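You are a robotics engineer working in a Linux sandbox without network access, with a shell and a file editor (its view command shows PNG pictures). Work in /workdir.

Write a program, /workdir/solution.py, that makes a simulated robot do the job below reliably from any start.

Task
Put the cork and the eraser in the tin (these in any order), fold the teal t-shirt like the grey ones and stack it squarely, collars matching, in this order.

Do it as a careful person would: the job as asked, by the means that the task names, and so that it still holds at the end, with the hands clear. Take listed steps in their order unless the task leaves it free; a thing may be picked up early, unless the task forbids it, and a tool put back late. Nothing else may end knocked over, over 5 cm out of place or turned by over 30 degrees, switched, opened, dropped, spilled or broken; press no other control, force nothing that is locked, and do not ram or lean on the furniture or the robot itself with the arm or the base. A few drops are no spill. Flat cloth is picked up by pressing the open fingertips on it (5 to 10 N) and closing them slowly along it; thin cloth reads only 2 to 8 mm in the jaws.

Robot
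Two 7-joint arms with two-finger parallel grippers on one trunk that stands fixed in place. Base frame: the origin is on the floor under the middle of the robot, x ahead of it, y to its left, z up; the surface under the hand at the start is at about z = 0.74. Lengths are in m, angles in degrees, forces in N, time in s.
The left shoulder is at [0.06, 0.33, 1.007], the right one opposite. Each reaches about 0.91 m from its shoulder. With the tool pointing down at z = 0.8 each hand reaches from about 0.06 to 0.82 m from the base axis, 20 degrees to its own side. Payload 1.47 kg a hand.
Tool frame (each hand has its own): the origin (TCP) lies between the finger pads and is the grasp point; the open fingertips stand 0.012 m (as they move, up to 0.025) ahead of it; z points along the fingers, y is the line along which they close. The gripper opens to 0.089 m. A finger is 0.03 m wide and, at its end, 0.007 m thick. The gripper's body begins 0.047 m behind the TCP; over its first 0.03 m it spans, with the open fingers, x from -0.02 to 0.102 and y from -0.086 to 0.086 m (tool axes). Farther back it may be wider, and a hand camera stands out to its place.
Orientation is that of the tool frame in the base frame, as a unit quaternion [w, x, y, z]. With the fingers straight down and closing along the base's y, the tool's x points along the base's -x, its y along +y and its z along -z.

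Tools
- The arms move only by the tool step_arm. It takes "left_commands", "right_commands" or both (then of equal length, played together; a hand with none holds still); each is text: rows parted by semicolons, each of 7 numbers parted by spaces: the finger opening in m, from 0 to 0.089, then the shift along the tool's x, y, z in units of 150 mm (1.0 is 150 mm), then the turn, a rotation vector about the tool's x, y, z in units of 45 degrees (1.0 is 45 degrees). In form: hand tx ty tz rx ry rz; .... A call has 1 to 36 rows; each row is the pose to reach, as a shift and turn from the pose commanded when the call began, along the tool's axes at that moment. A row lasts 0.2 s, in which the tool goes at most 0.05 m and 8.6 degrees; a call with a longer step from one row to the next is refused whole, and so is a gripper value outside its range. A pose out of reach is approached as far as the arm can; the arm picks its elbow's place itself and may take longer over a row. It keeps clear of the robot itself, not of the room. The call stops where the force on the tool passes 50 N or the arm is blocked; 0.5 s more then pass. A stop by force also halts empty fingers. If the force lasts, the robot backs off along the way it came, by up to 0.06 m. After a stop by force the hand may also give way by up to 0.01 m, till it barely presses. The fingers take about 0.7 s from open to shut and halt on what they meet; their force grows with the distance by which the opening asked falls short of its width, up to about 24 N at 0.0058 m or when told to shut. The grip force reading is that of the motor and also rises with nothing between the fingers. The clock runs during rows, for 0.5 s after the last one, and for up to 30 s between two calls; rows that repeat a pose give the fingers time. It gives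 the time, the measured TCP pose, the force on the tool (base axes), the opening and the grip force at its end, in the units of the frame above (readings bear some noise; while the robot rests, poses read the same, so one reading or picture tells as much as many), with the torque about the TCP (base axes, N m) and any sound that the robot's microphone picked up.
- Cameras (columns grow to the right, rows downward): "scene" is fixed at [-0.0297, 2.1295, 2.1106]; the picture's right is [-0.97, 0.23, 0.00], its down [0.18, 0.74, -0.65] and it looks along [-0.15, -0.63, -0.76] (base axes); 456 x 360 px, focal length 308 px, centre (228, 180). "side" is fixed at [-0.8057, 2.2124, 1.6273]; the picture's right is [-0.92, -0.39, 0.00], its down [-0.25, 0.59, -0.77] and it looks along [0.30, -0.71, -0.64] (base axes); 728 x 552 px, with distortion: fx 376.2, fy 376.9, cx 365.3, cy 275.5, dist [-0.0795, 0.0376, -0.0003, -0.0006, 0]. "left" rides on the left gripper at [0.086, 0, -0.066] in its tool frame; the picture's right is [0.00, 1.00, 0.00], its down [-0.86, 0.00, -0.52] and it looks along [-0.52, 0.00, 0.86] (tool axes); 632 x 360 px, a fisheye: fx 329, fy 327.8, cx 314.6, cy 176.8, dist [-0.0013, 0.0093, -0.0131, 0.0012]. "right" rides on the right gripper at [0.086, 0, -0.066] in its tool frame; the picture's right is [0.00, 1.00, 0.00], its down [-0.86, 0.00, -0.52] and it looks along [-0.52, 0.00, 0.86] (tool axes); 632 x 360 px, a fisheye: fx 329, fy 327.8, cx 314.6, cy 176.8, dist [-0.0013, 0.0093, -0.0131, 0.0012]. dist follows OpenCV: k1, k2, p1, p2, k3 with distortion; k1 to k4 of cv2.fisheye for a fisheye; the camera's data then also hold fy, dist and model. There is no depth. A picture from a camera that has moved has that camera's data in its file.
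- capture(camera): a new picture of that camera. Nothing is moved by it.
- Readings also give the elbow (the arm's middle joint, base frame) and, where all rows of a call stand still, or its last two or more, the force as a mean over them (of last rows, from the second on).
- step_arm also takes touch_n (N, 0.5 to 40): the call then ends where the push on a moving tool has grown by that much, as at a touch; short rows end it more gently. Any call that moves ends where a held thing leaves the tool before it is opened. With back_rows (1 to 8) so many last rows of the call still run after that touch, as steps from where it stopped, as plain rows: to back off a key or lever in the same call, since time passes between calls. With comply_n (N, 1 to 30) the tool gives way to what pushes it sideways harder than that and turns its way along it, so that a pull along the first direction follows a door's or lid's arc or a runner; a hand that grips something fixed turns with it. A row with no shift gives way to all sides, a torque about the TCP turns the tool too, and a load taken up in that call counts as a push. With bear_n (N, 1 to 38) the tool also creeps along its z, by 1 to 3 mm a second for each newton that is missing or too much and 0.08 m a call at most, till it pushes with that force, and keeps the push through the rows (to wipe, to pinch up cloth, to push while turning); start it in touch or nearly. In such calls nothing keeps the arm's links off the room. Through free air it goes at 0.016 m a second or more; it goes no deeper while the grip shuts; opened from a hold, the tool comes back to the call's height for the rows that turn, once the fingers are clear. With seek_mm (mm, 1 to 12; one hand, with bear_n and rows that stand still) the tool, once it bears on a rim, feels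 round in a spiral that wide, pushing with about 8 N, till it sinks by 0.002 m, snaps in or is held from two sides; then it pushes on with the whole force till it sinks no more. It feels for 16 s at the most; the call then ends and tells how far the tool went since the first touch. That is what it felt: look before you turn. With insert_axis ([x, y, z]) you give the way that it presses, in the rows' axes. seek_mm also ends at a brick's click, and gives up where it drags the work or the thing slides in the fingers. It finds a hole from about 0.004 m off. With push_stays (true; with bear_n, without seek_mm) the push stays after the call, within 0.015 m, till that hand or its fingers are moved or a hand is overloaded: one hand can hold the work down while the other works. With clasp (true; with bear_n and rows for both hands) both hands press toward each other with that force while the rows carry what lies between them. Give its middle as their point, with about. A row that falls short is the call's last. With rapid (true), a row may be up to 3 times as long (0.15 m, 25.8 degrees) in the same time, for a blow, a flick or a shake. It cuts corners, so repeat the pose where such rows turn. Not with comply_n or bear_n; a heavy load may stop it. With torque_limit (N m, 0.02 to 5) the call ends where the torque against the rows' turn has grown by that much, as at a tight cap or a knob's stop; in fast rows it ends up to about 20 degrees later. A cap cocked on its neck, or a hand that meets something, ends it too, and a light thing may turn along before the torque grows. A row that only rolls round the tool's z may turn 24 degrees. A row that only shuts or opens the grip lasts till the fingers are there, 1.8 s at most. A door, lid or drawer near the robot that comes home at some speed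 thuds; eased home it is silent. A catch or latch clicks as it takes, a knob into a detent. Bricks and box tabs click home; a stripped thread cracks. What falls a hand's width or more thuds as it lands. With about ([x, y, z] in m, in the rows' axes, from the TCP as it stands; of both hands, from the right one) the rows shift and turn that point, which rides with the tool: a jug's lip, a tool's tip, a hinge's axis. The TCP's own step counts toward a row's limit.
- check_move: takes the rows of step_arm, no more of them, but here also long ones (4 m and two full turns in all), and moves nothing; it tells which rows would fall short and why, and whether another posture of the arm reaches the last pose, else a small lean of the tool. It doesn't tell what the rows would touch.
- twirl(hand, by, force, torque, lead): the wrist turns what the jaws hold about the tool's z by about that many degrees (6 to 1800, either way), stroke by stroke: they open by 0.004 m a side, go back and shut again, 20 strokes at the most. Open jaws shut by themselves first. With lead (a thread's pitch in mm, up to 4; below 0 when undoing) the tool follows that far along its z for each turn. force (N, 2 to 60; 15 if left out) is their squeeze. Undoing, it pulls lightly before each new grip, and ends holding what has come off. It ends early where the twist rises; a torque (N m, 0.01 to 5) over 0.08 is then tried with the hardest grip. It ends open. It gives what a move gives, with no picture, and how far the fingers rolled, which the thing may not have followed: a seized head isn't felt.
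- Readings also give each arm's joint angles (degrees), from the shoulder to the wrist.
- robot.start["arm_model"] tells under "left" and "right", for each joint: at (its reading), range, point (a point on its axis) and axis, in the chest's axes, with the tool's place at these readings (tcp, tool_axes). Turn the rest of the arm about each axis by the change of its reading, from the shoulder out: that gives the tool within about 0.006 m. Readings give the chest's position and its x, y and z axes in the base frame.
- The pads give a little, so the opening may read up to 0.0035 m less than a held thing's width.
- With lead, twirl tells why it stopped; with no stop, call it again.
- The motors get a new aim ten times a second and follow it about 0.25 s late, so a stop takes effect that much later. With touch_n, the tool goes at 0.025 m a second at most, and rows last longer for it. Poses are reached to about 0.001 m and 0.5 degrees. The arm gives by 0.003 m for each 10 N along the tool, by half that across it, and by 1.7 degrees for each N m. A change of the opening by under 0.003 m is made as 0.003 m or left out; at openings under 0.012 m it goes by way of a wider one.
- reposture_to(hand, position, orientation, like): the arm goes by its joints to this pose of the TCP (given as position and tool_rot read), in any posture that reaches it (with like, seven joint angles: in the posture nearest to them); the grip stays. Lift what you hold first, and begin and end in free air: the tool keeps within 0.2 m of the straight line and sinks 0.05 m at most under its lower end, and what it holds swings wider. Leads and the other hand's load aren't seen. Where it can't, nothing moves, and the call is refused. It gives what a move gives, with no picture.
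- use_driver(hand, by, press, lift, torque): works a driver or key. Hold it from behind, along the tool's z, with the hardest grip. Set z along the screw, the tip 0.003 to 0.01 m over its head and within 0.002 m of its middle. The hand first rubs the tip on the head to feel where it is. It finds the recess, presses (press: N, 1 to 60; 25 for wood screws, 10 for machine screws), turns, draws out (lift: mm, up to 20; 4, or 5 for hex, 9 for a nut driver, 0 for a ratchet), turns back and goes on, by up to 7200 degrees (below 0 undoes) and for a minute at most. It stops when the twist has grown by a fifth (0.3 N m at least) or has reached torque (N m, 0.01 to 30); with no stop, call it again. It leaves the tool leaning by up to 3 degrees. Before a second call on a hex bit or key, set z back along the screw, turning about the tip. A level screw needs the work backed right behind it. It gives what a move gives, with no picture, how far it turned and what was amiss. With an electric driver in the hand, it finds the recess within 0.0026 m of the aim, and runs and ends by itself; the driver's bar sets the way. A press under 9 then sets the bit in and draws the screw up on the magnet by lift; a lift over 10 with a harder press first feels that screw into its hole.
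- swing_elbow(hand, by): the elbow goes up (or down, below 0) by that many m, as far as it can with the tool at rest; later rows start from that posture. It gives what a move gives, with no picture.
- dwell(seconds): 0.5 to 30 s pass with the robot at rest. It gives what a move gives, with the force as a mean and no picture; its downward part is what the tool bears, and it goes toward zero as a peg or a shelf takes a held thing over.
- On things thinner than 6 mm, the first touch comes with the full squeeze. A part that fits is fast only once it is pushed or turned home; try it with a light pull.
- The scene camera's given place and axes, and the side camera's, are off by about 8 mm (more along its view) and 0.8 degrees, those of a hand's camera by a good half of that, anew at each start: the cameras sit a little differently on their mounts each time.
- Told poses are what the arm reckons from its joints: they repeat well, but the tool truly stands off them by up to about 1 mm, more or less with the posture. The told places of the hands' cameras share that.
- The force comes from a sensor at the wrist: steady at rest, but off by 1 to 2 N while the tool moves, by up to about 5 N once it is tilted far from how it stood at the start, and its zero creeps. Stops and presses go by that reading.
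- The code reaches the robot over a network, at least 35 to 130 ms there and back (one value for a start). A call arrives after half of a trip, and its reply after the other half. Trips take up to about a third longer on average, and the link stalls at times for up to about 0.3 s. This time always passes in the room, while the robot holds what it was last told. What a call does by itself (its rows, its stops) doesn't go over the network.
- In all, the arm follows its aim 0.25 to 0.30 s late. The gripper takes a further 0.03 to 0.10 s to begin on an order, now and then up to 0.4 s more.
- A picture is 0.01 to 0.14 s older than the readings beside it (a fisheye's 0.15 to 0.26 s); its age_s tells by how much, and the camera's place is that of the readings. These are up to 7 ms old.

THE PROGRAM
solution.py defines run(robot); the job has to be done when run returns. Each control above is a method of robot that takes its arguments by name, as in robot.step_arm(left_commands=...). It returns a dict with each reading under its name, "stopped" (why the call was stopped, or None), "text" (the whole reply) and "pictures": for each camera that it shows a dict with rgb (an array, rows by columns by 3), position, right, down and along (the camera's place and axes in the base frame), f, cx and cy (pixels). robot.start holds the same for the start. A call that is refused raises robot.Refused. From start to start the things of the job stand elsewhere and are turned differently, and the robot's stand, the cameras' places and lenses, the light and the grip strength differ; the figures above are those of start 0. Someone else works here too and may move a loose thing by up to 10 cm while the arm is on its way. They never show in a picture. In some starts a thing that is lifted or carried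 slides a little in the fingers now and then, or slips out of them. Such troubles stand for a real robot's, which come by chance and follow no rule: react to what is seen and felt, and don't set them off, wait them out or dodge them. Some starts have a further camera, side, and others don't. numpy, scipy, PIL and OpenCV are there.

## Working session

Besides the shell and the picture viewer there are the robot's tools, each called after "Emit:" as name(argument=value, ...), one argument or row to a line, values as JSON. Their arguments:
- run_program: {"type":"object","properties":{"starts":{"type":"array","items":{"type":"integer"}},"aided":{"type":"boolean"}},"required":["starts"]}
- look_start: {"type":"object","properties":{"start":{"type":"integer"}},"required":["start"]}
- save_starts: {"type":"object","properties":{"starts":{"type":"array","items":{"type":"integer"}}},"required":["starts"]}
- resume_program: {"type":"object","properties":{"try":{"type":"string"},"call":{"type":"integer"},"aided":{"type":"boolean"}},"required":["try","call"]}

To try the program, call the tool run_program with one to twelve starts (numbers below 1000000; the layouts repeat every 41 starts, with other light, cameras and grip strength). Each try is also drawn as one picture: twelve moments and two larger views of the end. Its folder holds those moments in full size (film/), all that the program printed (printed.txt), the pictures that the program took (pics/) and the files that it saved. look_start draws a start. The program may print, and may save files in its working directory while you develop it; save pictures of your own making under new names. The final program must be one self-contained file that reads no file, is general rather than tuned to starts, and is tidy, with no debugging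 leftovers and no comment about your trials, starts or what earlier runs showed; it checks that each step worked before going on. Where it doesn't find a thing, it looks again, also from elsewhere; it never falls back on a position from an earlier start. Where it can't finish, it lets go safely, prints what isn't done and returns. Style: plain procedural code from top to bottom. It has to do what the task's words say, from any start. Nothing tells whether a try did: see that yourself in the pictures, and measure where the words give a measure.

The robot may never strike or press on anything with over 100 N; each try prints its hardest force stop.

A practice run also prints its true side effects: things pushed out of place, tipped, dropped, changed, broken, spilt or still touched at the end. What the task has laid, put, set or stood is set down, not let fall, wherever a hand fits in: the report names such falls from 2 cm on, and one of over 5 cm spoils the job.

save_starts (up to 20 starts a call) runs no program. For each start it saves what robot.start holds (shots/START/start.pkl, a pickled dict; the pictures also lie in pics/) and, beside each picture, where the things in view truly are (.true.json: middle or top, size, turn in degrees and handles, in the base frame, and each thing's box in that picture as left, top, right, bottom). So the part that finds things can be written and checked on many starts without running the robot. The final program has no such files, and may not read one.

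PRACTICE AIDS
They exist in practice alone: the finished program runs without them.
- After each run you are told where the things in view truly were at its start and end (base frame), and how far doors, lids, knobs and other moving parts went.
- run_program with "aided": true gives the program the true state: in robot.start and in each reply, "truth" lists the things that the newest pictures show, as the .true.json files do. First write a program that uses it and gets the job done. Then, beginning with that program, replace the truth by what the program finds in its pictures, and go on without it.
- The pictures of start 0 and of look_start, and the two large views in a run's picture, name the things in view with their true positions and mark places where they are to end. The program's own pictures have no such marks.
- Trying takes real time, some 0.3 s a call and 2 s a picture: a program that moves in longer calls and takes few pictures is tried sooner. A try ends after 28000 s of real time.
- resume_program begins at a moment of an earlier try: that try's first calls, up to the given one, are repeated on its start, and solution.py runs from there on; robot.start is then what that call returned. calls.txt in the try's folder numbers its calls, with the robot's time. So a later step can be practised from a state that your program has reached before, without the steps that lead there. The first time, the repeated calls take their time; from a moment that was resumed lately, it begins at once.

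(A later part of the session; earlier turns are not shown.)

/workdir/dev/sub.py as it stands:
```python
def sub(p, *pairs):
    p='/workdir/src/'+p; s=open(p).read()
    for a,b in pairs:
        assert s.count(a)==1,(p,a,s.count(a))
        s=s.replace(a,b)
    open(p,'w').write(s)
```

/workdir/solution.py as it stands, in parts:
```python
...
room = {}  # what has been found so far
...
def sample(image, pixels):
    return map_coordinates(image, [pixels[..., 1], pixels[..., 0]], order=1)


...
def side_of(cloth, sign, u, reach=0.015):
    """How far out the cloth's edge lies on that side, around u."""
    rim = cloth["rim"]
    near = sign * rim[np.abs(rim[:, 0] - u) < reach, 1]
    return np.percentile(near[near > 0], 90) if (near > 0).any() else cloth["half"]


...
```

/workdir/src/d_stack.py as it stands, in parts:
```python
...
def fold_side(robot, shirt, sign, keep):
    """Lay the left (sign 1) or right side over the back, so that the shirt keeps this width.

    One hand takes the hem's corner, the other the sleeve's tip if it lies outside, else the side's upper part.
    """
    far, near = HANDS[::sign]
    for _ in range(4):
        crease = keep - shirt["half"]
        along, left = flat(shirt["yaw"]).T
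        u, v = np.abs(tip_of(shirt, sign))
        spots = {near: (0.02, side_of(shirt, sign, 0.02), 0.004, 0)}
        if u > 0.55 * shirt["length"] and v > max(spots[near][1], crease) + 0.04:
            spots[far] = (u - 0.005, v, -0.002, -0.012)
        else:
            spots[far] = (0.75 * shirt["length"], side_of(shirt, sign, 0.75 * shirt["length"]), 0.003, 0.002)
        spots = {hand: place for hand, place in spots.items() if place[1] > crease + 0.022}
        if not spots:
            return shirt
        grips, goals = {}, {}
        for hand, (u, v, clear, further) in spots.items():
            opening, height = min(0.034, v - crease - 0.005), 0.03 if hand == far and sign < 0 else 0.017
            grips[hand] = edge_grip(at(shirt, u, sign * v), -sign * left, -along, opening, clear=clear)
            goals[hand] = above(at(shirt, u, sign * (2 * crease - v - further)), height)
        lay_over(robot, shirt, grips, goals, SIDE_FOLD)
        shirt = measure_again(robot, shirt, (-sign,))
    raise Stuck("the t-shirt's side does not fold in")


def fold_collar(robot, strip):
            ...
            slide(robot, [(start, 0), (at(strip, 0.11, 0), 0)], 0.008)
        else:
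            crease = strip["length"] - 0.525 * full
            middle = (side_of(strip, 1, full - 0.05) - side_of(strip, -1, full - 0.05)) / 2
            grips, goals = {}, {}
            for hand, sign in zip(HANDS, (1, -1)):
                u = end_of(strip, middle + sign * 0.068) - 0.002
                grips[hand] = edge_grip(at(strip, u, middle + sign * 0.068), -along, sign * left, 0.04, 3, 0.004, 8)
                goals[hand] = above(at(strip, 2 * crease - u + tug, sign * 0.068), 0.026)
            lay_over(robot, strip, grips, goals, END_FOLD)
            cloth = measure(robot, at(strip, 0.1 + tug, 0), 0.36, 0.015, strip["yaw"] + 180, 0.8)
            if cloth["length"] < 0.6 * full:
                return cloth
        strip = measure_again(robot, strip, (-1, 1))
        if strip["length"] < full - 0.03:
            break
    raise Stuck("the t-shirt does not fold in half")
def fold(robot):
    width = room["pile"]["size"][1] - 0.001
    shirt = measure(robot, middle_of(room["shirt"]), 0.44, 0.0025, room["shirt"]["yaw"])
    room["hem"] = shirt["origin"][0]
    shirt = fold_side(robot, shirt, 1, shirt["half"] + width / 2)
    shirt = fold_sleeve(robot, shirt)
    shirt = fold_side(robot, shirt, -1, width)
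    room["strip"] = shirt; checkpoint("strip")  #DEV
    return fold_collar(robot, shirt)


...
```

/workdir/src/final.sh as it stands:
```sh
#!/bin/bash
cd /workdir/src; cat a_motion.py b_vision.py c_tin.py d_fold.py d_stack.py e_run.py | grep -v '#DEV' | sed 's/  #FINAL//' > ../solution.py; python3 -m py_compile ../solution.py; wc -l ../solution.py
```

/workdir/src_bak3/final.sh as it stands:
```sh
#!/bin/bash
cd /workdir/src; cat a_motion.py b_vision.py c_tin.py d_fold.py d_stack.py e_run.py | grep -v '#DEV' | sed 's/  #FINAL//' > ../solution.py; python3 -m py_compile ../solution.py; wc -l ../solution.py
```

View /workdir/dev/m.jpg

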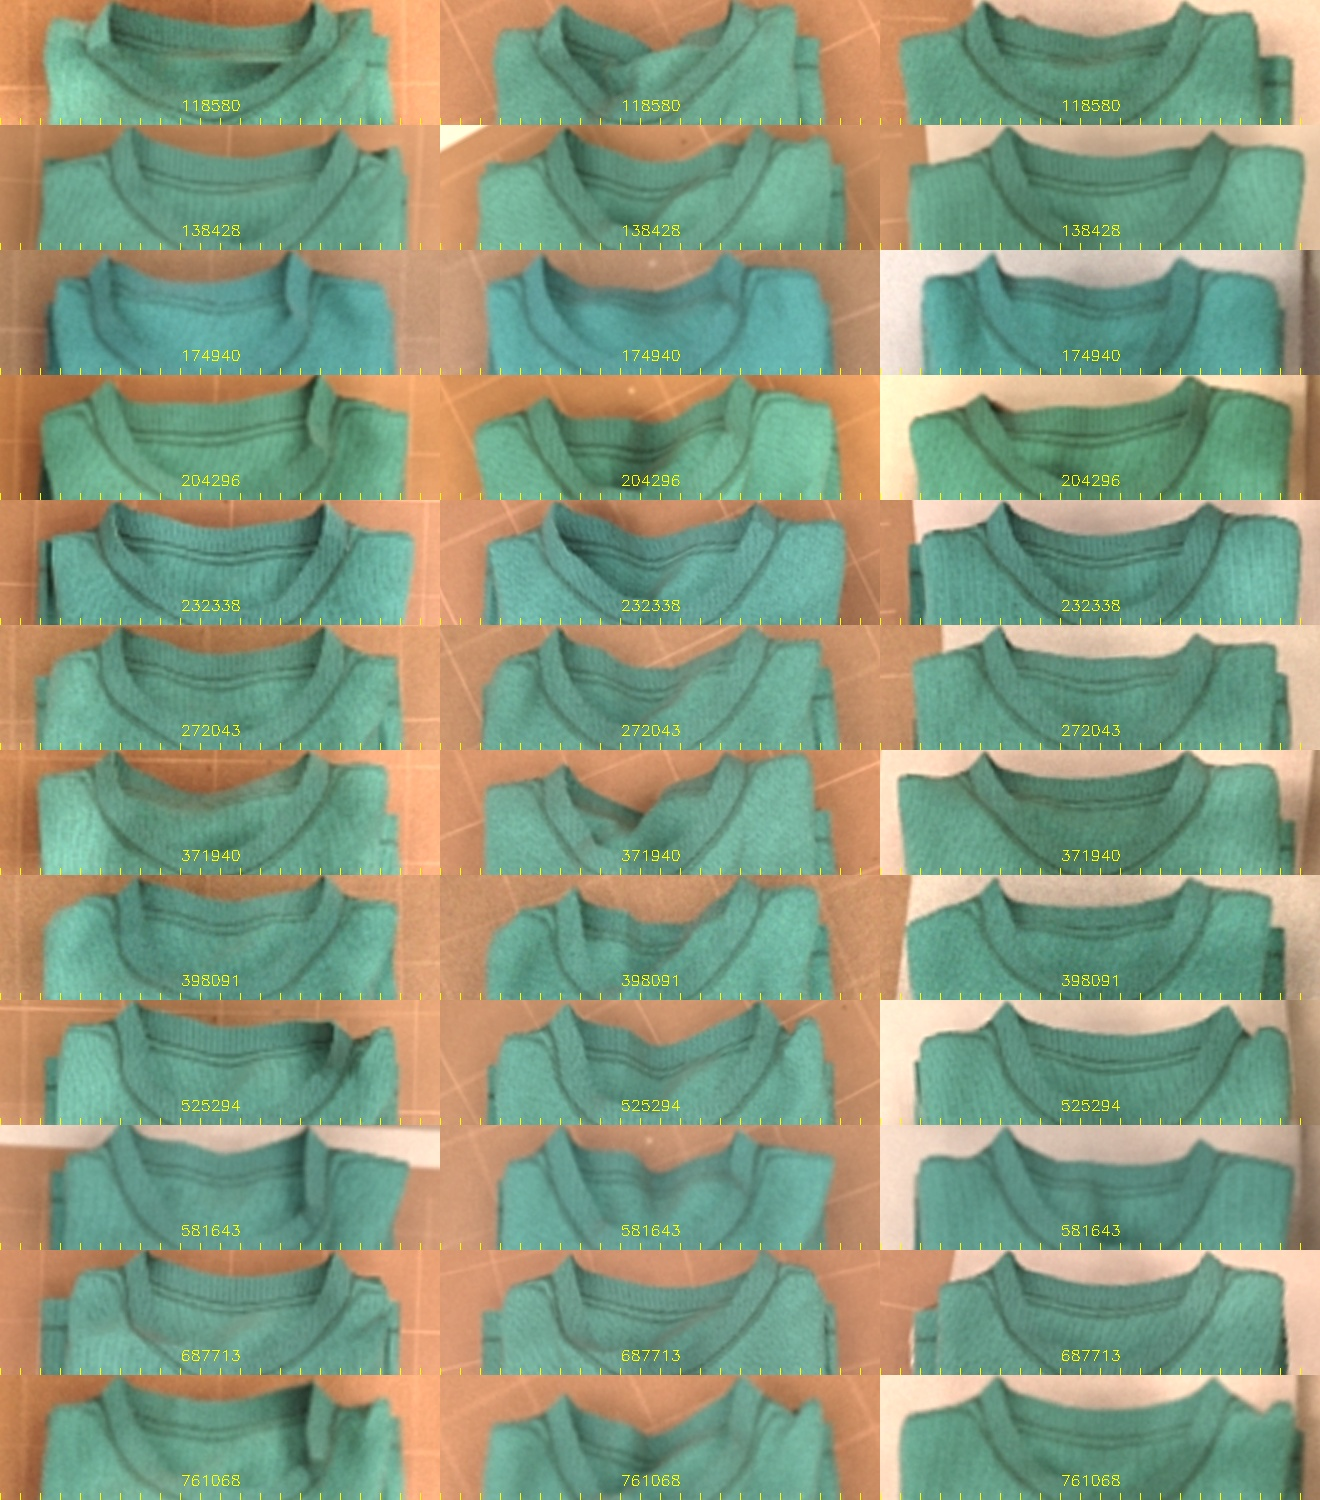

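```bash
cd /workdir/dev; python3 seq2.py 063; cp m.jpg m2.jpg; python3 seq2.py 058
```

```text
(no output)
```

View /workdir/dev/m2.jpg

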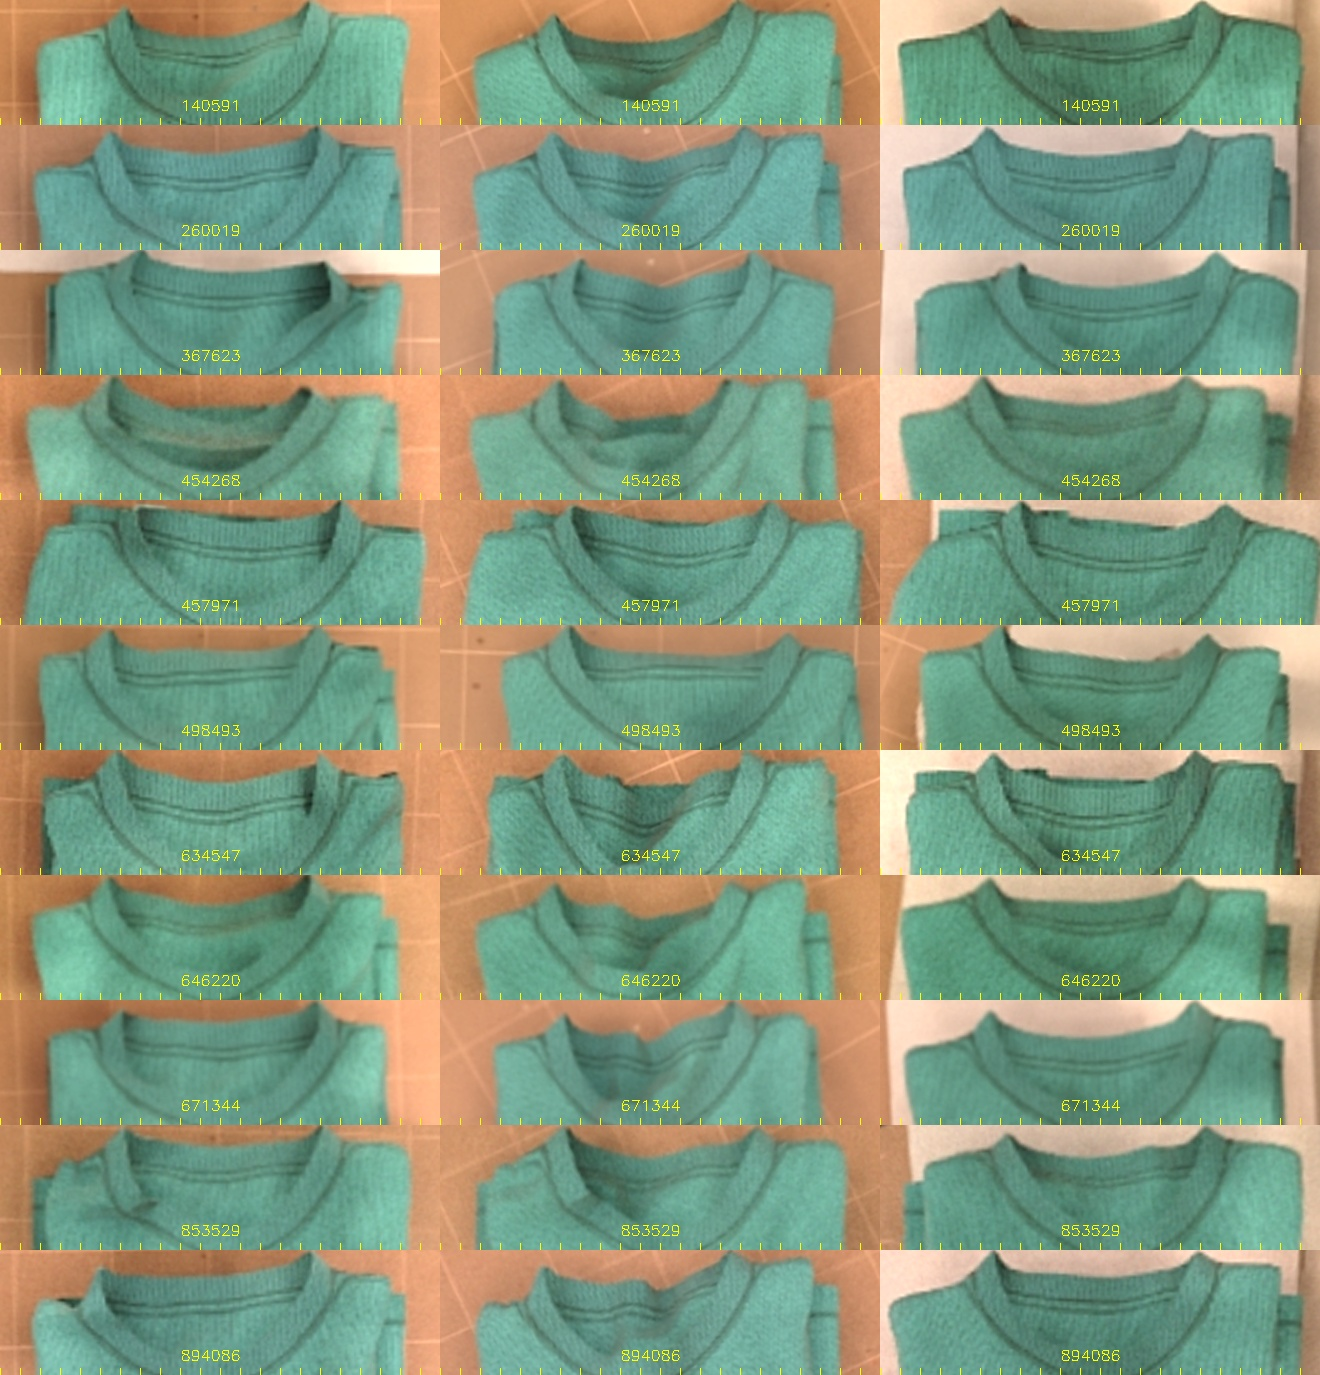

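View /workdir/dev/m.jpg

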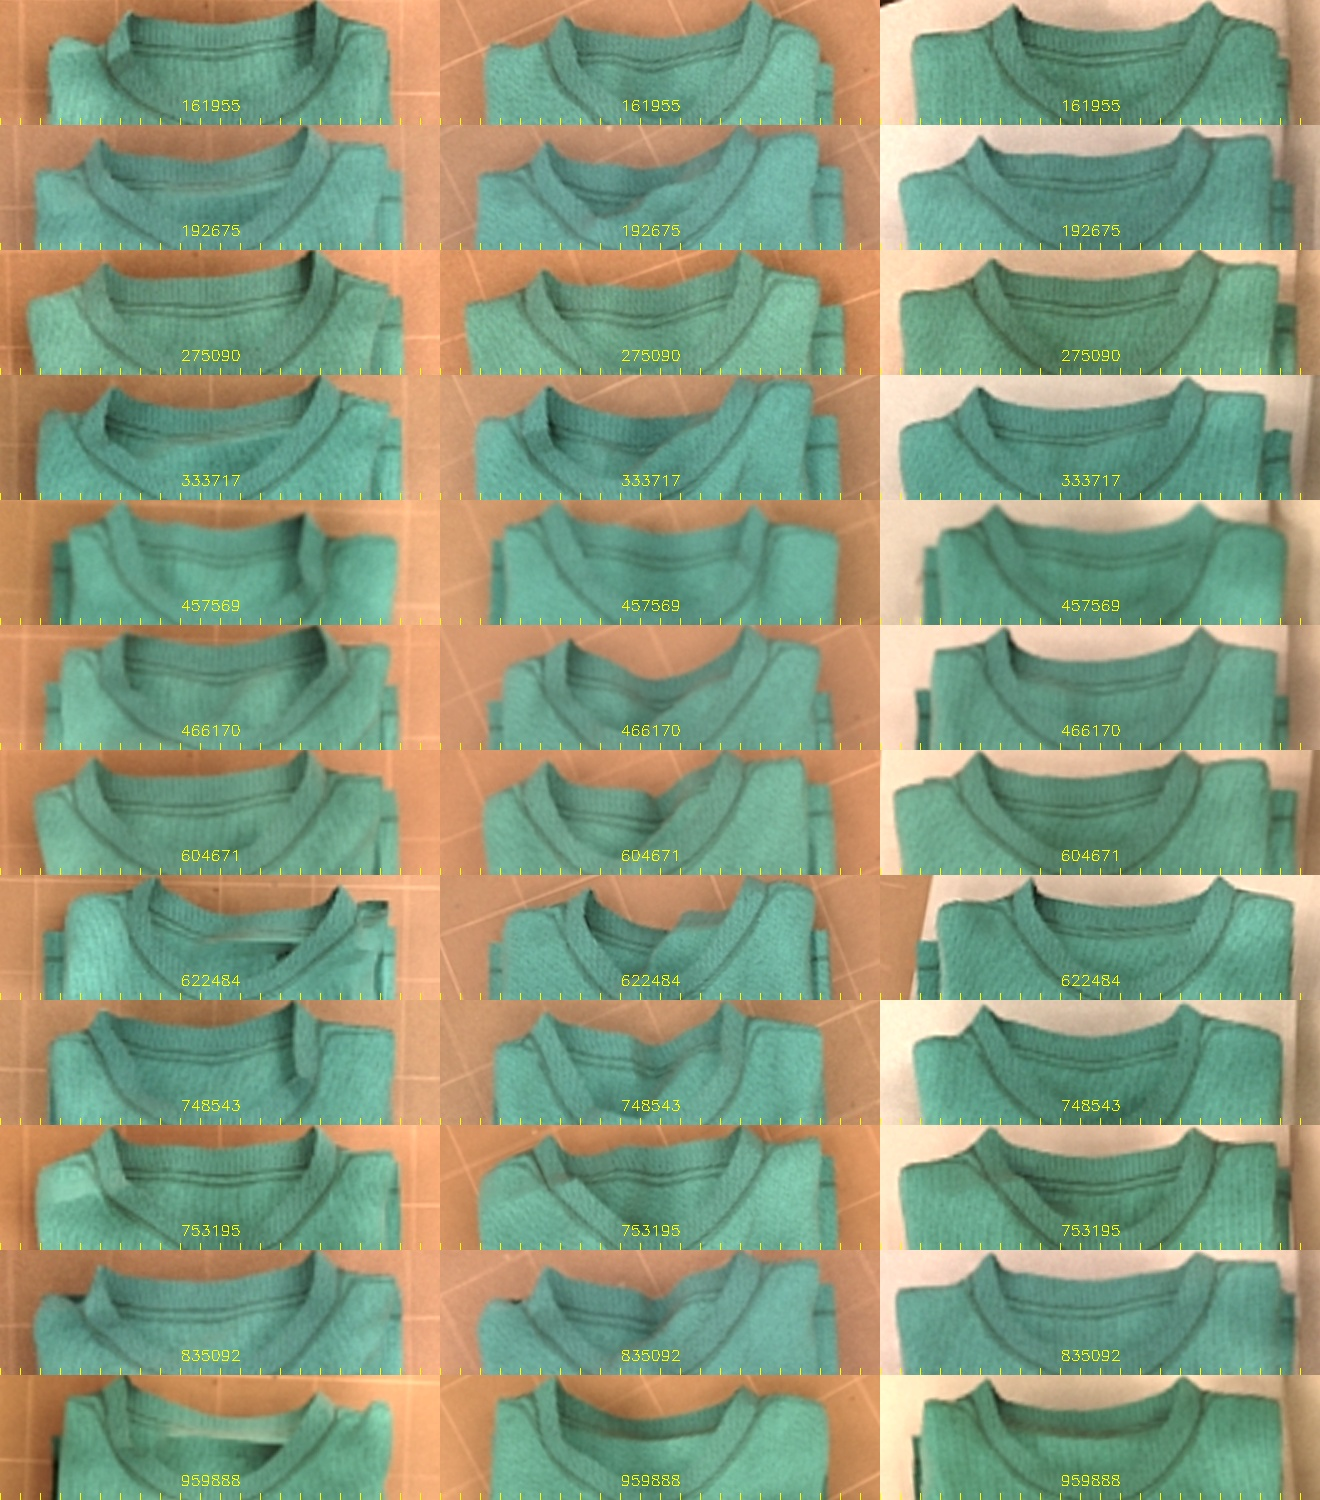

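```bash
cd /workdir; cp solution.py dev/solution_072.py; cp -r src src_bak4; cd dev; python3 - <<'E'
from sub import sub
sub('d_stack.py',
('''    One hand takes the hem's corner, the other the sleeve's tip if it lies outside, else the side's upper part.
''','''    One hand takes the hem's corner, the other the sleeve's tip if it lies outside, else the side's upper part.
    The corner goes a little further, so that the collar's half will cover the hem.
'''),
("spots = {near: (0.02, side_of(shirt, sign, 0.02), 0.004, 0)}","spots = {near: (0.02, side_of(shirt, sign, 0.02), 0.004, 0.008)}"),
("2 * crease - u + tug, sign * 0.068), 0.026)","2 * crease - u + tug, sign * 0.068 + 0.003), 0.026)"),
('width = room["pile"]["size"][1] - 0.001','width = room["pile"]["size"][1] - 0.002'))
E
cd ..; bash src/final.sh; diff dev/solution_072.py solution.py; python3 -c "
import random; r=random.sample([l for l in range(41) if l not in [s%41 for s in (761068,204296,398091,232338,581643,371940,687713,525294,272043,138428)]],12); print([random.randrange(2500,24000)*41+l for l in r], r)"
```

```text
1323 ../solution.py
1104a1105
>     The corner goes a little further, so that the collar's half will cover the hem.
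1111c1112
<         spots = {near: (0.02, side_of(shirt, sign, 0.02), 0.004, 0)}
---
>         spots = {near: (0.02, side_of(shirt, sign, 0.02), 0.004, 0.008)}
1149c1150
<                 goals[hand] = above(at(strip, 2 * crease - u + tug, sign * 0.068), 0.026)
---
>                 goals[hand] = above(at(strip, 2 * crease - u + tug, sign * 0.068 + 0.003), 0.026)
1161c1162
<     width = room["pile"]["size"][1] - 0.001
---
>     width = room["pile"]["size"][1] - 0.002
[864659, 766123, 780506, 829861, 920330, 376304, 143472, 714629, 199570, 547506, 195012, 180118] [10, 38, 30, 21, 3, 6, 13, 40, 23, 33, 16, 5]
```

Emit:
run_program(
  starts=[864659,766123,780506,829861,920330,376304,143472,714629,199570,547506,195012,180118],
)

```text
start 864659: the program ran to its end; ended at 307 s after 164 calls; force stops 0; side effects: none; picture: runs/073_start864659/film.png
truly, at the start (base frame, m): cork middle [0.476, -0.197, 0.757], turned -148.0 degrees; tin top [0.789, -0.315, 0.744], turned -52.0 degrees; eraser middle [0.361, 0.322, 0.748], turned 40.0 degrees; teal t-shirt middle [0.521, 0.07, 0.742], its own corners (two of the hem, then the upper outer ends) [[0.29, -0.096, 0.742], [0.289, 0.237, 0.742], [0.636, 0.323, 0.743], [0.636, -0.182, 0.743]], the middle of its top edge [0.724, 0.07, 0.742], 100% lying open; folded grey t-shirt middle [0.43, -0.354, 0.771], turned -94.0 degrees; folded grey t-shirt middle [0.44, -0.355, 0.75], turned -97.0 degrees; palette middle [0.393, 0.433, 0.749], turned -90.0 degrees; thimble cup middle [0.32, 0.431, 0.753], turned -90.0 degrees; model cradle middle [0.486, 0.46, 0.747], turned -90.0 degrees; wooden painting handle middle [0.398, 0.503, 0.768], turned -90.0 degrees
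truly, at the end (base frame, m): cork middle [0.815, -0.338, 0.761], turned -168.0 degrees; tin top [0.789, -0.315, 0.744], turned -52.0 degrees; eraser middle [0.77, -0.283, 0.752], turned 4.0 degrees; teal t-shirt middle [0.426, -0.356, 0.795], its own corners (two of the hem, then the upper outer ends) [[0.531, -0.342, 0.798], [0.517, -0.383, 0.797], [0.458, -0.326, 0.808], [0.447, -0.31, 0.809]], the middle of its top edge [0.533, -0.372, 0.792], 27% lying open; drip tray middle [0.315, 0.629, 0.746], turned -90.0 degrees; purple brush middle [0.374, 0.616, 0.756], turned 1.0 degrees; thimble cup middle [0.32, 0.493, 0.753], turned -90.0 degrees; wooden painting handle middle [0.398, 0.503, 0.768], turned -90.0 degrees; thimble cup middle [0.32, 0.431, 0.753], turned -90.0 degrees; red round brush middle [0.332, 0.822, 0.756], turned 1.0 degrees; red round brush middle [0.374, 0.822, 0.756], turned 1.0 degrees; palette middle [0.393, 0.433, 0.749], turned -90.0 degrees; model cradle middle [0.486, 0.46, 0.747], turned -90.0 degrees

start 766123: the program ran to its end; ended at 337 s after 166 calls; force stops 0; side effects: none; picture: runs/073_start766123/film.png
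truly, at the start (base frame, m): cork middle [0.359, -0.199, 0.757], turned -80.0 degrees; tin top [0.779, -0.291, 0.744], turned -87.0 degrees; eraser middle [0.372, 0.331, 0.748], turned -95.0 degrees; teal t-shirt middle [0.521, 0.07, 0.742], its own corners (two of the hem, then the upper outer ends) [[0.29, -0.096, 0.742], [0.289, 0.237, 0.742], [0.636, 0.323, 0.743], [0.636, -0.182, 0.743]], the middle of its top edge [0.724, 0.07, 0.742], 100% lying open; folded grey t-shirt middle [0.45, -0.368, 0.771], turned -89.0 degrees; folded grey t-shirt middle [0.46, -0.363, 0.75], turned -91.0 degrees; palette middle [0.393, 0.433, 0.749], turned -90.0 degrees; thimble cup middle [0.32, 0.431, 0.753], turned -90.0 degrees; model cradle middle [0.486, 0.46, 0.747], turned -90.0 degrees; wooden painting handle middle [0.398, 0.503, 0.768], turned -90.0 degrees; thimble cup middle [0.32, 0.493, 0.753], turned -90.0 degrees; coal store middle [0.582, 0.49, 0.774], turned -90.0 degrees
truly, at the end (base frame, m): cork middle [0.785, -0.321, 0.761], turned -103.0 degrees; tin top [0.779, -0.291, 0.744], turned -88.0 degrees; eraser middle [0.774, -0.254, 0.752], turned -174.0 degrees; teal t-shirt middle [0.443, -0.368, 0.794], its own corners (two of the hem, then the upper outer ends) [[0.537, -0.331, 0.792], [0.532, -0.388, 0.792], [0.473, -0.315, 0.802], [0.465, -0.308, 0.803]], the middle of its top edge [0.549, -0.363, 0.785], 27% lying open; drip tray middle [0.315, 0.629, 0.746], turned -90.0 degrees; purple brush middle [0.374, 0.616, 0.756], turned 1.0 degrees; thimble cup middle [0.32, 0.493, 0.753], turned -90.0 degrees; wooden painting handle middle [0.398, 0.503, 0.768], turned -90.0 degrees; thimble cup middle [0.32, 0.431, 0.753], turned -90.0 degrees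; red round brush middle [0.332, 0.822, 0.756], turned 1.0 degrees; red round brush middle [0.374, 0.822, 0.756], turned 1.0 degrees; palette middle [0.393, 0.433, 0.749], turned -90.0 degrees; model cradle middle [0.486, 0.46, 0.747], turned -90.0 degrees

start 780506: the program ran to its end; ended at 325 s after 178 calls; force stops 0; side effects: none; picture: runs/073_start780506/film.png
truly, at the start (base frame, m): cork middle [0.266, -0.164, 0.757], turned -95.0 degrees; tin top [0.647, -0.295, 0.744], turned -103.0 degrees; eraser middle [0.405, 0.318, 0.748], turned -56.0 degrees; teal t-shirt middle [0.471, 0.07, 0.742], its own corners (two of the hem, then the upper outer ends) [[0.24, -0.096, 0.742], [0.239, 0.237, 0.742], [0.586, 0.323, 0.743], [0.586, -0.182, 0.743]], the middle of its top edge [0.674, 0.07, 0.742], 100% lying open; folded grey t-shirt middle [0.355, -0.31, 0.771], turned -97.0 degrees; folded grey t-shirt middle [0.365, -0.314, 0.75], turned -100.0 degrees; palette middle [0.343, 0.433, 0.749], turned -90.0 degrees; tin middle [0.647, -0.295, 0.75], turned -103.0 degrees; model cradle middle [0.436, 0.46, 0.747], turned -90.0 degrees; thimble cup middle [0.27, 0.431, 0.753], turned -90.0 degrees; coal store middle [0.532, 0.49, 0.774], turned -90.0 degrees; wooden painting handle middle [0.348, 0.503, 0.768], turned -90.0 degrees
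truly, at the end (base frame, m): cork middle [0.645, -0.326, 0.761], turned -134.0 degrees; tin top [0.648, -0.295, 0.744], turned -103.0 degrees; eraser middle [0.66, -0.259, 0.752], turned -173.0 degrees; teal t-shirt middle [0.346, -0.306, 0.794], its own corners (two of the hem, then the upper outer ends) [[0.437, -0.28, 0.795], [0.422, -0.338, 0.793], [0.385, -0.264, 0.802], [0.368, -0.234, 0.805]], the middle of its top edge [0.459, -0.319, 0.784], 28% lying open; purple brush middle [0.324, 0.616, 0.756], turned 1.0 degrees; drip tray middle [0.265, 0.629, 0.746], turned -90.0 degrees; wooden painting handle middle [0.348, 0.503, 0.768], turned -90.0 degrees; thimble cup middle [0.27, 0.493, 0.753], turned -90.0 degrees; thimble cup middle [0.27, 0.431, 0.753], turned -90.0 degrees; red round brush middle [0.282, 0.822, 0.756], turned 1.0 degrees; palette middle [0.343, 0.433, 0.749], turned -90.0 degrees; red round brush middle [0.324, 0.822, 0.756], turned 1.0 degrees; model cradle middle [0.436, 0.46, 0.747], turned -90.0 degrees; coal store middle [0.532, 0.49, 0.774], turned -90.0 degrees

start 829861: the program ran to its end; ended at 326 s after 165 calls; force stops 0; side effects: none; picture: runs/073_start829861/film.png
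truly, at the start (base frame, m): cork middle [0.372, -0.227, 0.757], turned -13.0 degrees; tin top [0.726, -0.398, 0.744], turned -105.0 degrees; eraser middle [0.515, 0.256, 0.748], turned -84.0 degrees; teal t-shirt middle [0.521, 0.02, 0.742], its own corners (two of the hem, then the upper outer ends) [[0.29, -0.146, 0.742], [0.289, 0.187, 0.742], [0.636, 0.273, 0.743], [0.636, -0.232, 0.743]], the middle of its top edge [0.724, 0.02, 0.742], 100% lying open; folded grey t-shirt middle [0.437, -0.425, 0.771], turned -89.0 degrees; folded grey t-shirt middle [0.447, -0.421, 0.75], turned -91.0 degrees; palette middle [0.393, 0.383, 0.749], turned -90.0 degrees; model cradle middle [0.486, 0.41, 0.747], turned -90.0 degrees; thimble cup middle [0.32, 0.381, 0.753], turned -90.0 degrees; coal store middle [0.582, 0.44, 0.774], turned -90.0 degrees; wooden painting handle middle [0.398, 0.453, 0.768], turned -90.0 degrees; thimble cup middle [0.32, 0.443, 0.753], turned -90.0 degrees; tin middle [0.726, -0.398, 0.75], turned -105.0 degrees
truly, at the end (base frame, m): cork middle [0.719, -0.427, 0.761], turned -41.0 degrees; tin top [0.726, -0.398, 0.744], turned -105.0 degrees; eraser middle [0.737, -0.361, 0.752], turned 177.0 degrees; teal t-shirt middle [0.429, -0.421, 0.795], its own corners (two of the hem, then the upper outer ends) [[0.526, -0.383, 0.793], [0.515, -0.437, 0.796], [0.461, -0.386, 0.805], [0.455, -0.379, 0.808]], the middle of its top edge [0.535, -0.413, 0.783], 26% lying open; drip tray middle [0.315, 0.579, 0.746], turned -90.0 degrees; purple brush middle [0.374, 0.566, 0.756], turned 1.0 degrees; red round brush middle [0.332, 0.772, 0.756], turned 1.0 degrees; thimble cup middle [0.32, 0.443, 0.753], turned -90.0 degrees; red round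 brush middle [0.374, 0.772, 0.756], turned 1.0 degrees; wooden painting handle middle [0.398, 0.453, 0.768], turned -90.0 degrees; thimble cup middle [0.32, 0.381, 0.753], turned -90.0 degrees; palette middle [0.393, 0.383, 0.749], turned -90.0 degrees; stubby brown paint pot middle [0.435, 0.877, 0.775], turned -90.0 degrees

start 920330: the program ran to its end; ended at 311 s after 165 calls; force stops 0; side effects: none; picture: runs/073_start920330/film.png
truly, at the start (base frame, m): cork middle [0.42, -0.216, 0.757], turned -59.0 degrees; tin top [0.722, -0.368, 0.744], turned -96.0 degrees; eraser middle [0.439, 0.238, 0.748], turned 108.0 degrees; teal t-shirt middle [0.521, 0.02, 0.742], its own corners (two of the hem, then the upper outer ends) [[0.29, -0.147, 0.742], [0.29, 0.186, 0.742], [0.636, 0.272, 0.743], [0.636, -0.232, 0.743]], the middle of its top edge [0.724, 0.02, 0.742], 100% lying open; folded grey t-shirt middle [0.449, -0.424, 0.771], turned -86.0 degrees; folded grey t-shirt middle [0.461, -0.418, 0.75], turned -89.0 degrees; palette middle [0.393, 0.383, 0.749], turned -90.0 degrees; tin middle [0.722, -0.368, 0.75], turned -96.0 degrees; thimble cup middle [0.32, 0.381, 0.753], turned -90.0 degrees; model cradle middle [0.486, 0.41, 0.747], turned -90.0 degrees; wooden painting handle middle [0.398, 0.453, 0.768], turned -90.0 degrees; coal store middle [0.582, 0.44, 0.774], turned -90.0 degrees; thimble cup middle [0.32, 0.443, 0.753], turned -90.0 degrees
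truly, at the end (base frame, m): cork middle [0.724, -0.4, 0.761], turned -85.0 degrees; tin top [0.722, -0.368, 0.744], turned -96.0 degrees; eraser middle [0.725, -0.331, 0.752], turned 0.0 degrees; teal t-shirt middle [0.438, -0.426, 0.793], its own corners (two of the hem, then the upper outer ends) [[0.528, -0.39, 0.792], [0.528, -0.444, 0.793], [0.463, -0.364, 0.803], [0.46, -0.37, 0.8]], the middle of its top edge [0.548, -0.421, 0.783], 27% lying open; drip tray middle [0.315, 0.579, 0.746], turned -90.0 degrees; purple brush middle [0.374, 0.566, 0.756], turned 1.0 degrees; red round brush middle [0.332, 0.772, 0.756], turned 1.0 degrees; thimble cup middle [0.32, 0.443, 0.753], turned -90.0 degrees; red round brush middle [0.374, 0.772, 0.756], turned 1.0 degrees; wooden painting handle middle [0.398, 0.453, 0.768], turned -90.0 degrees; thimble cup middle [0.32, 0.381, 0.753], turned -90.0 degrees; palette middle [0.393, 0.383, 0.749], turned -90.0 degrees; stubby brown paint pot middle [0.435, 0.877, 0.775], turned -90.0 degrees

start 376304: the program ran to its end; ended at 295 s after 157 calls; force stops 0; side effects: none; picture: runs/073_start376304/film.png
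truly, at the start (base frame, m): cork middle [0.466, -0.181, 0.757], turned -3.0 degrees; tin top [0.648, -0.386, 0.744], turned -112.0 degrees; eraser middle [0.38, 0.222, 0.748], turned 20.0 degrees; teal t-shirt middle [0.471, 0.02, 0.742], its own corners (two of the hem, then the upper outer ends) [[0.24, -0.147, 0.742], [0.24, 0.186, 0.742], [0.586, 0.272, 0.743], [0.586, -0.232, 0.743]], the middle of its top edge [0.674, 0.02, 0.742], 100% lying open; folded grey t-shirt middle [0.378, -0.423, 0.771], turned -89.0 degrees; folded grey t-shirt middle [0.388, -0.419, 0.75], turned -91.0 degrees; palette middle [0.343, 0.383, 0.749], turned -90.0 degrees; model cradle middle [0.436, 0.41, 0.747], turned -90.0 degrees; thimble cup middle [0.27, 0.381, 0.753], turned -90.0 degrees; coal store middle [0.532, 0.44, 0.774], turned -90.0 degrees; wooden painting handle middle [0.348, 0.453, 0.768], turned -90.0 degrees; thimble cup middle [0.27, 0.443, 0.753], turned -90.0 degrees; tin middle [0.648, -0.386, 0.75], turned -112.0 degrees
truly, at the end (base frame, m): cork middle [0.637, -0.416, 0.761], turned -31.0 degrees; tin top [0.648, -0.387, 0.744], turned -112.0 degrees; eraser middle [0.66, -0.35, 0.752], turned -2.0 degrees; teal t-shirt middle [0.373, -0.42, 0.794], its own corners (two of the hem, then the upper outer ends) [[0.464, -0.393, 0.792], [0.447, -0.45, 0.793], [0.41, -0.367, 0.803], [0.403, -0.367, 0.8]], the middle of its top edge [0.484, -0.419, 0.783], 28% lying open; purple brush middle [0.324, 0.566, 0.756], turned 1.0 degrees; drip tray middle [0.265, 0.579, 0.746], turned -90.0 degrees; red round brush middle [0.282, 0.772, 0.756], turned 1.0 degrees; red round brush middle [0.324, 0.772, 0.756], turned 1.0 degrees; wooden painting handle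 middle [0.348, 0.453, 0.768], turned -90.0 degrees; thimble cup middle [0.27, 0.443, 0.753], turned -90.0 degrees; thimble cup middle [0.27, 0.381, 0.753], turned -90.0 degrees; palette middle [0.343, 0.383, 0.749], turned -90.0 degrees; stubby brown paint pot middle [0.385, 0.877, 0.775], turned -90.0 degrees; model cradle middle [0.436, 0.41, 0.747], turned -90.0 degrees

start 143472: the program ran to its end; ended at 305 s after 160 calls; force stops 0; side effects: none; picture: runs/073_start143472/film.png
truly, at the start (base frame, m): cork middle [0.285, -0.148, 0.757], turned -7.0 degrees; tin top [0.675, -0.327, 0.744], turned -110.0 degrees; eraser middle [0.35, 0.274, 0.748], turned 9.0 degrees; teal t-shirt middle [0.471, 0.07, 0.742], its own corners (two of the hem, then the upper outer ends) [[0.24, -0.097, 0.742], [0.24, 0.236, 0.742], [0.586, 0.322, 0.743], [0.586, -0.182, 0.743]], the middle of its top edge [0.674, 0.07, 0.742], 100% lying open; folded grey t-shirt middle [0.393, -0.368, 0.771], turned -91.0 degrees; folded grey t-shirt middle [0.403, -0.366, 0.75], turned -93.0 degrees; tin middle [0.675, -0.327, 0.75], turned -110.0 degrees; palette middle [0.343, 0.433, 0.749], turned -90.0 degrees; model cradle middle [0.436, 0.46, 0.747], turned -90.0 degrees
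truly, at the end (base frame, m): cork middle [0.667, -0.354, 0.761], turned -49.0 degrees; tin top [0.675, -0.327, 0.744], turned -110.0 degrees; eraser middle [0.688, -0.293, 0.752], turned 3.0 degrees; teal t-shirt middle [0.385, -0.369, 0.795], its own corners (two of the hem, then the upper outer ends) [[0.481, -0.356, 0.789], [0.471, -0.397, 0.791], [0.425, -0.321, 0.805], [0.408, -0.306, 0.802]], the middle of its top edge [0.492, -0.373, 0.784], 26% lying open; purple brush middle [0.324, 0.616, 0.756], turned 1.0 degrees; drip tray middle [0.265, 0.629, 0.746], turned -90.0 degrees; wooden painting handle middle [0.348, 0.503, 0.768], turned -90.0 degrees; thimble cup middle [0.27, 0.493, 0.753], turned -90.0 degrees; thimble cup middle [0.27, 0.431, 0.753], turned -90.0 degrees; red round brush middle [0.282, 0.822, 0.756], turned 1.0 degrees; palette middle [0.343, 0.433, 0.749], turned -90.0 degrees; red round brush middle [0.324, 0.822, 0.756], turned 1.0 degrees; model cradle middle [0.436, 0.46, 0.747], turned -90.0 degrees; coal store middle [0.532, 0.49, 0.774], turned -90.0 degrees

start 714629: the program ran to its end; ended at 315 s after 164 calls; force stops 0; side effects: none; picture: runs/073_start714629/film.png
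truly, at the start (base frame, m): cork middle [0.438, -0.228, 0.757], turned 58.0 degrees; tin top [0.717, -0.382, 0.744], turned -69.0 degrees; eraser middle [0.309, 0.265, 0.748], turned 62.0 degrees; teal t-shirt middle [0.521, 0.02, 0.742], its own corners (two of the hem, then the upper outer ends) [[0.29, -0.147, 0.742], [0.29, 0.186, 0.742], [0.636, 0.272, 0.743], [0.636, -0.232, 0.743]], the middle of its top edge [0.724, 0.02, 0.742], 100% lying open; folded grey t-shirt middle [0.435, -0.426, 0.771], turned -89.0 degrees; folded grey t-shirt middle [0.445, -0.421, 0.75], turned -91.0 degrees; palette middle [0.393, 0.383, 0.749], turned -90.0 degrees; thimble cup middle [0.32, 0.381, 0.753], turned -90.0 degrees; model cradle middle [0.486, 0.41, 0.747], turned -90.0 degrees; tin middle [0.717, -0.382, 0.75], turned -69.0 degrees; wooden painting handle middle [0.398, 0.453, 0.768], turned -90.0 degrees
truly, at the end (base frame, m): cork middle [0.735, -0.408, 0.761], turned 37.0 degrees; tin top [0.718, -0.382, 0.744], turned -69.0 degrees; eraser middle [0.708, -0.345, 0.752], turned -1.0 degrees; teal t-shirt middle [0.428, -0.429, 0.794], its own corners (two of the hem, then the upper outer ends) [[0.533, -0.397, 0.792], [0.521, -0.448, 0.791], [0.457, -0.384, 0.804], [0.448, -0.35, 0.808]], the middle of its top edge [0.534, -0.431, 0.789], 27% lying open; drip tray middle [0.315, 0.579, 0.746], turned -90.0 degrees; purple brush middle [0.374, 0.566, 0.756], turned 1.0 degrees; red round brush middle [0.332, 0.772, 0.756], turned 1.0 degrees; thimble cup middle [0.32, 0.443, 0.753], turned -90.0 degrees; red round brush middle [0.374, 0.772, 0.756], turned 1.0 degrees; wooden painting handle middle [0.398, 0.453, 0.768], turned -90.0 degrees; thimble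 cup middle [0.32, 0.381, 0.753], turned -90.0 degrees; palette middle [0.393, 0.383, 0.749], turned -90.0 degrees; stubby brown paint pot middle [0.435, 0.877, 0.775], turned -90.0 degrees

start 199570: the program ran to its end; ended at 318 s after 164 calls; force stops 0; side effects: none; picture: runs/073_start199570/film.png
truly, at the start (base frame, m): cork middle [0.464, -0.141, 0.757], turned -129.0 degrees; tin top [0.721, -0.338, 0.744], turned -56.0 degrees; eraser middle [0.342, 0.345, 0.748], turned -121.0 degrees; teal t-shirt middle [0.521, 0.07, 0.742], its own corners (two of the hem, then the upper outer ends) [[0.29, -0.096, 0.742], [0.289, 0.237, 0.742], [0.636, 0.323, 0.743], [0.636, -0.182, 0.743]], the middle of its top edge [0.724, 0.07, 0.742], 100% lying open; folded grey t-shirt middle [0.407, -0.366, 0.771], turned -92.0 degrees; folded grey t-shirt middle [0.417, -0.365, 0.75], turned -94.0 degrees; palette middle [0.393, 0.433, 0.749], turned -90.0 degrees; thimble cup middle [0.32, 0.431, 0.753], turned -90.0 degrees; model cradle middle [0.486, 0.46, 0.747], turned -90.0 degrees; wooden painting handle middle [0.398, 0.503, 0.768], turned -90.0 degrees; coal store middle [0.582, 0.49, 0.774], turned -90.0 degrees; thimble cup middle [0.32, 0.493, 0.753], turned -90.0 degrees
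truly, at the end (base frame, m): cork middle [0.744, -0.361, 0.761], turned -155.0 degrees; tin top [0.721, -0.338, 0.744], turned -56.0 degrees; eraser middle [0.702, -0.306, 0.752], turned -178.0 degrees; teal t-shirt middle [0.405, -0.36, 0.794], its own corners (two of the hem, then the upper outer ends) [[0.502, -0.336, 0.792], [0.485, -0.388, 0.793], [0.445, -0.316, 0.807], [0.422, -0.289, 0.805]], the middle of its top edge [0.509, -0.373, 0.785], 26% lying open; drip tray middle [0.315, 0.629, 0.746], turned -90.0 degrees; purple brush middle [0.374, 0.616, 0.756], turned 1.0 degrees; thimble cup middle [0.32, 0.493, 0.753], turned -90.0 degrees; wooden painting handle middle [0.398, 0.503, 0.768], turned -90.0 degrees; thimble cup middle [0.32, 0.431, 0.753], turned -90.0 degrees; red round brush middle [0.332, 0.822, 0.756], turned 1.0 degrees; red round brush middle [0.374, 0.822, 0.756], turned 1.0 degrees; palette middle [0.393, 0.433, 0.749], turned -90.0 degrees; model cradle middle [0.486, 0.46, 0.747], turned -90.0 degrees

start 547506: the program ran to its end; ended at 294 s after 156 calls; force stops 0; side effects: none; picture: runs/073_start547506/film.png
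truly, at the start (base frame, m): cork middle [0.25, -0.122, 0.757], turned -76.0 degrees; tin top [0.684, -0.305, 0.744], turned -74.0 degrees; eraser middle [0.307, 0.276, 0.748], turned -16.0 degrees; teal t-shirt middle [0.471, 0.07, 0.742], its own corners (two of the hem, then the upper outer ends) [[0.24, -0.096, 0.742], [0.239, 0.237, 0.742], [0.586, 0.323, 0.743], [0.586, -0.182, 0.743]], the middle of its top edge [0.674, 0.07, 0.742], 100% lying open; palette middle [0.343, 0.433, 0.749], turned -90.0 degrees; model cradle middle [0.436, 0.46, 0.747], turned -90.0 degrees; folded grey t-shirt middle [0.408, -0.339, 0.771], turned -100.0 degrees; thimble cup middle [0.27, 0.431, 0.753], turned -90.0 degrees; folded grey t-shirt middle [0.418, -0.342, 0.75], turned -102.0 degrees; coal store middle [0.532, 0.49, 0.774], turned -90.0 degrees; wooden painting handle middle [0.348, 0.503, 0.768], turned -90.0 degrees; thimble cup middle [0.27, 0.493, 0.753], turned -90.0 degrees
truly, at the end (base frame, m): cork middle [0.701, -0.332, 0.761], turned -125.0 degrees; tin top [0.684, -0.305, 0.744], turned -74.0 degrees; eraser middle [0.675, -0.269, 0.752], turned 6.0 degrees; teal t-shirt middle [0.4, -0.337, 0.794], its own corners (two of the hem, then the upper outer ends) [[0.497, -0.316, 0.792], [0.482, -0.372, 0.793], [0.429, -0.304, 0.803], [0.427, -0.307, 0.799]], the middle of its top edge [0.509, -0.354, 0.783], 28% lying open; purple brush middle [0.324, 0.616, 0.756], turned 1.0 degrees; drip tray middle [0.265, 0.629, 0.746], turned -90.0 degrees; wooden painting handle middle [0.348, 0.503, 0.768], turned -90.0 degrees; thimble cup middle [0.27, 0.493, 0.753], turned -90.0 degrees; thimble cup middle [0.27, 0.431, 0.753], turned -90.0 degrees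; red round brush middle [0.282, 0.822, 0.756], turned 1.0 degrees; palette middle [0.343, 0.433, 0.749], turned -90.0 degrees; red round brush middle [0.324, 0.822, 0.756], turned 1.0 degrees; model cradle middle [0.436, 0.46, 0.747], turned -90.0 degrees; coal store middle [0.532, 0.49, 0.774], turned -90.0 degrees

start 195012: the program ran to its end; ended at 288 s after 157 calls; force stops 0; side effects: none; picture: runs/073_start195012/film.png
truly, at the start (base frame, m): cork middle [0.324, -0.216, 0.757], turned 66.0 degrees; tin top [0.691, -0.373, 0.744], turned -102.0 degrees; eraser middle [0.393, 0.235, 0.748], turned 66.0 degrees; teal t-shirt middle [0.471, 0.02, 0.742], its own corners (two of the hem, then the upper outer ends) [[0.24, -0.146, 0.742], [0.239, 0.187, 0.742], [0.586, 0.273, 0.743], [0.586, -0.232, 0.743]], the middle of its top edge [0.674, 0.02, 0.742], 100% lying open; folded grey t-shirt middle [0.386, -0.427, 0.771], turned -89.0 degrees; folded grey t-shirt middle [0.396, -0.424, 0.75], turned -92.0 degrees; palette middle [0.343, 0.383, 0.749], turned -90.0 degrees; model cradle middle [0.436, 0.41, 0.747], turned -90.0 degrees; tin middle [0.691, -0.373, 0.75], turned -102.0 degrees; thimble cup middle [0.27, 0.381, 0.753], turned -90.0 degrees; coal store middle [0.532, 0.44, 0.774], turned -90.0 degrees; wooden painting handle middle [0.348, 0.453, 0.768], turned -90.0 degrees; thimble cup middle [0.27, 0.443, 0.753], turned -90.0 degrees
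truly, at the end (base frame, m): cork middle [0.688, -0.403, 0.761], turned 33.0 degrees; tin top [0.691, -0.373, 0.744], turned -103.0 degrees; eraser middle [0.696, -0.335, 0.752], turned 0.0 degrees; teal t-shirt middle [0.38, -0.428, 0.793], its own corners (two of the hem, then the upper outer ends) [[0.481, -0.396, 0.792], [0.472, -0.449, 0.792], [0.406, -0.376, 0.8], [0.4, -0.36, 0.804]], the middle of its top edge [0.486, -0.424, 0.789], 27% lying open; purple brush middle [0.324, 0.566, 0.756], turned 1.0 degrees; drip tray middle [0.265, 0.579, 0.746], turned -90.0 degrees; red round brush middle [0.282, 0.772, 0.756], turned 1.0 degrees; red round brush middle [0.324, 0.772, 0.756], turned 1.0 degrees; wooden painting handle middle [0.348, 0.453, 0.768], turned -90.0 degrees; thimble cup middle [0.27, 0.443, 0.753], turned -90.0 degrees; thimble cup middle [0.27, 0.381, 0.753], turned -90.0 degrees; palette middle [0.343, 0.383, 0.749], turned -90.0 degrees; stubby brown paint pot middle [0.385, 0.877, 0.775], turned -90.0 degrees; model cradle middle [0.436, 0.41, 0.747], turned -90.0 degrees

start 180118: the program ran to its end; ended at 300 s after 164 calls; force stops 0; side effects: none; picture: runs/073_start180118/film.png
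truly, at the start (base frame, m): cork middle [0.487, -0.246, 0.757], turned 168.0 degrees; tin top [0.705, -0.347, 0.744], turned -80.0 degrees; eraser middle [0.38, 0.255, 0.748], turned 18.0 degrees; teal t-shirt middle [0.521, 0.02, 0.742], its own corners (two of the hem, then the upper outer ends) [[0.29, -0.147, 0.742], [0.29, 0.186, 0.742], [0.636, 0.272, 0.743], [0.636, -0.232, 0.743]], the middle of its top edge [0.724, 0.02, 0.742], 100% lying open; palette middle [0.393, 0.383, 0.749], turned -90.0 degrees; thimble cup middle [0.32, 0.381, 0.753], turned -90.0 degrees; folded grey t-shirt middle [0.399, -0.414, 0.771], turned -92.0 degrees; model cradle middle [0.486, 0.41, 0.747], turned -90.0 degrees; folded grey t-shirt middle [0.409, -0.412, 0.75], turned -94.0 degrees; wooden painting handle middle [0.398, 0.453, 0.768], turned -90.0 degrees; coal store middle [0.582, 0.44, 0.774], turned -90.0 degrees; thimble cup middle [0.32, 0.443, 0.753], turned -90.0 degrees
truly, at the end (base frame, m): cork middle [0.716, -0.375, 0.761], turned 153.0 degrees; tin top [0.705, -0.347, 0.744], turned -80.0 degrees; eraser middle [0.701, -0.308, 0.752], turned 2.0 degrees; teal t-shirt middle [0.393, -0.41, 0.794], its own corners (two of the hem, then the upper outer ends) [[0.49, -0.385, 0.792], [0.48, -0.439, 0.792], [0.425, -0.358, 0.804], [0.416, -0.351, 0.801]], the middle of its top edge [0.501, -0.415, 0.784], 27% lying open; drip tray middle [0.315, 0.579, 0.746], turned -90.0 degrees; purple brush middle [0.374, 0.566, 0.756], turned 1.0 degrees; red round brush middle [0.332, 0.772, 0.756], turned 1.0 degrees; thimble cup middle [0.32, 0.443, 0.753], turned -90.0 degrees; red round brush middle [0.374, 0.772, 0.756], turned 1.0 degrees; wooden painting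 handle middle [0.398, 0.453, 0.768], turned -90.0 degrees; thimble cup middle [0.32, 0.381, 0.753], turned -90.0 degrees; palette middle [0.393, 0.383, 0.749], turned -90.0 degrees; stubby brown paint pot middle [0.435, 0.877, 0.775], turned -90.0 degrees
```

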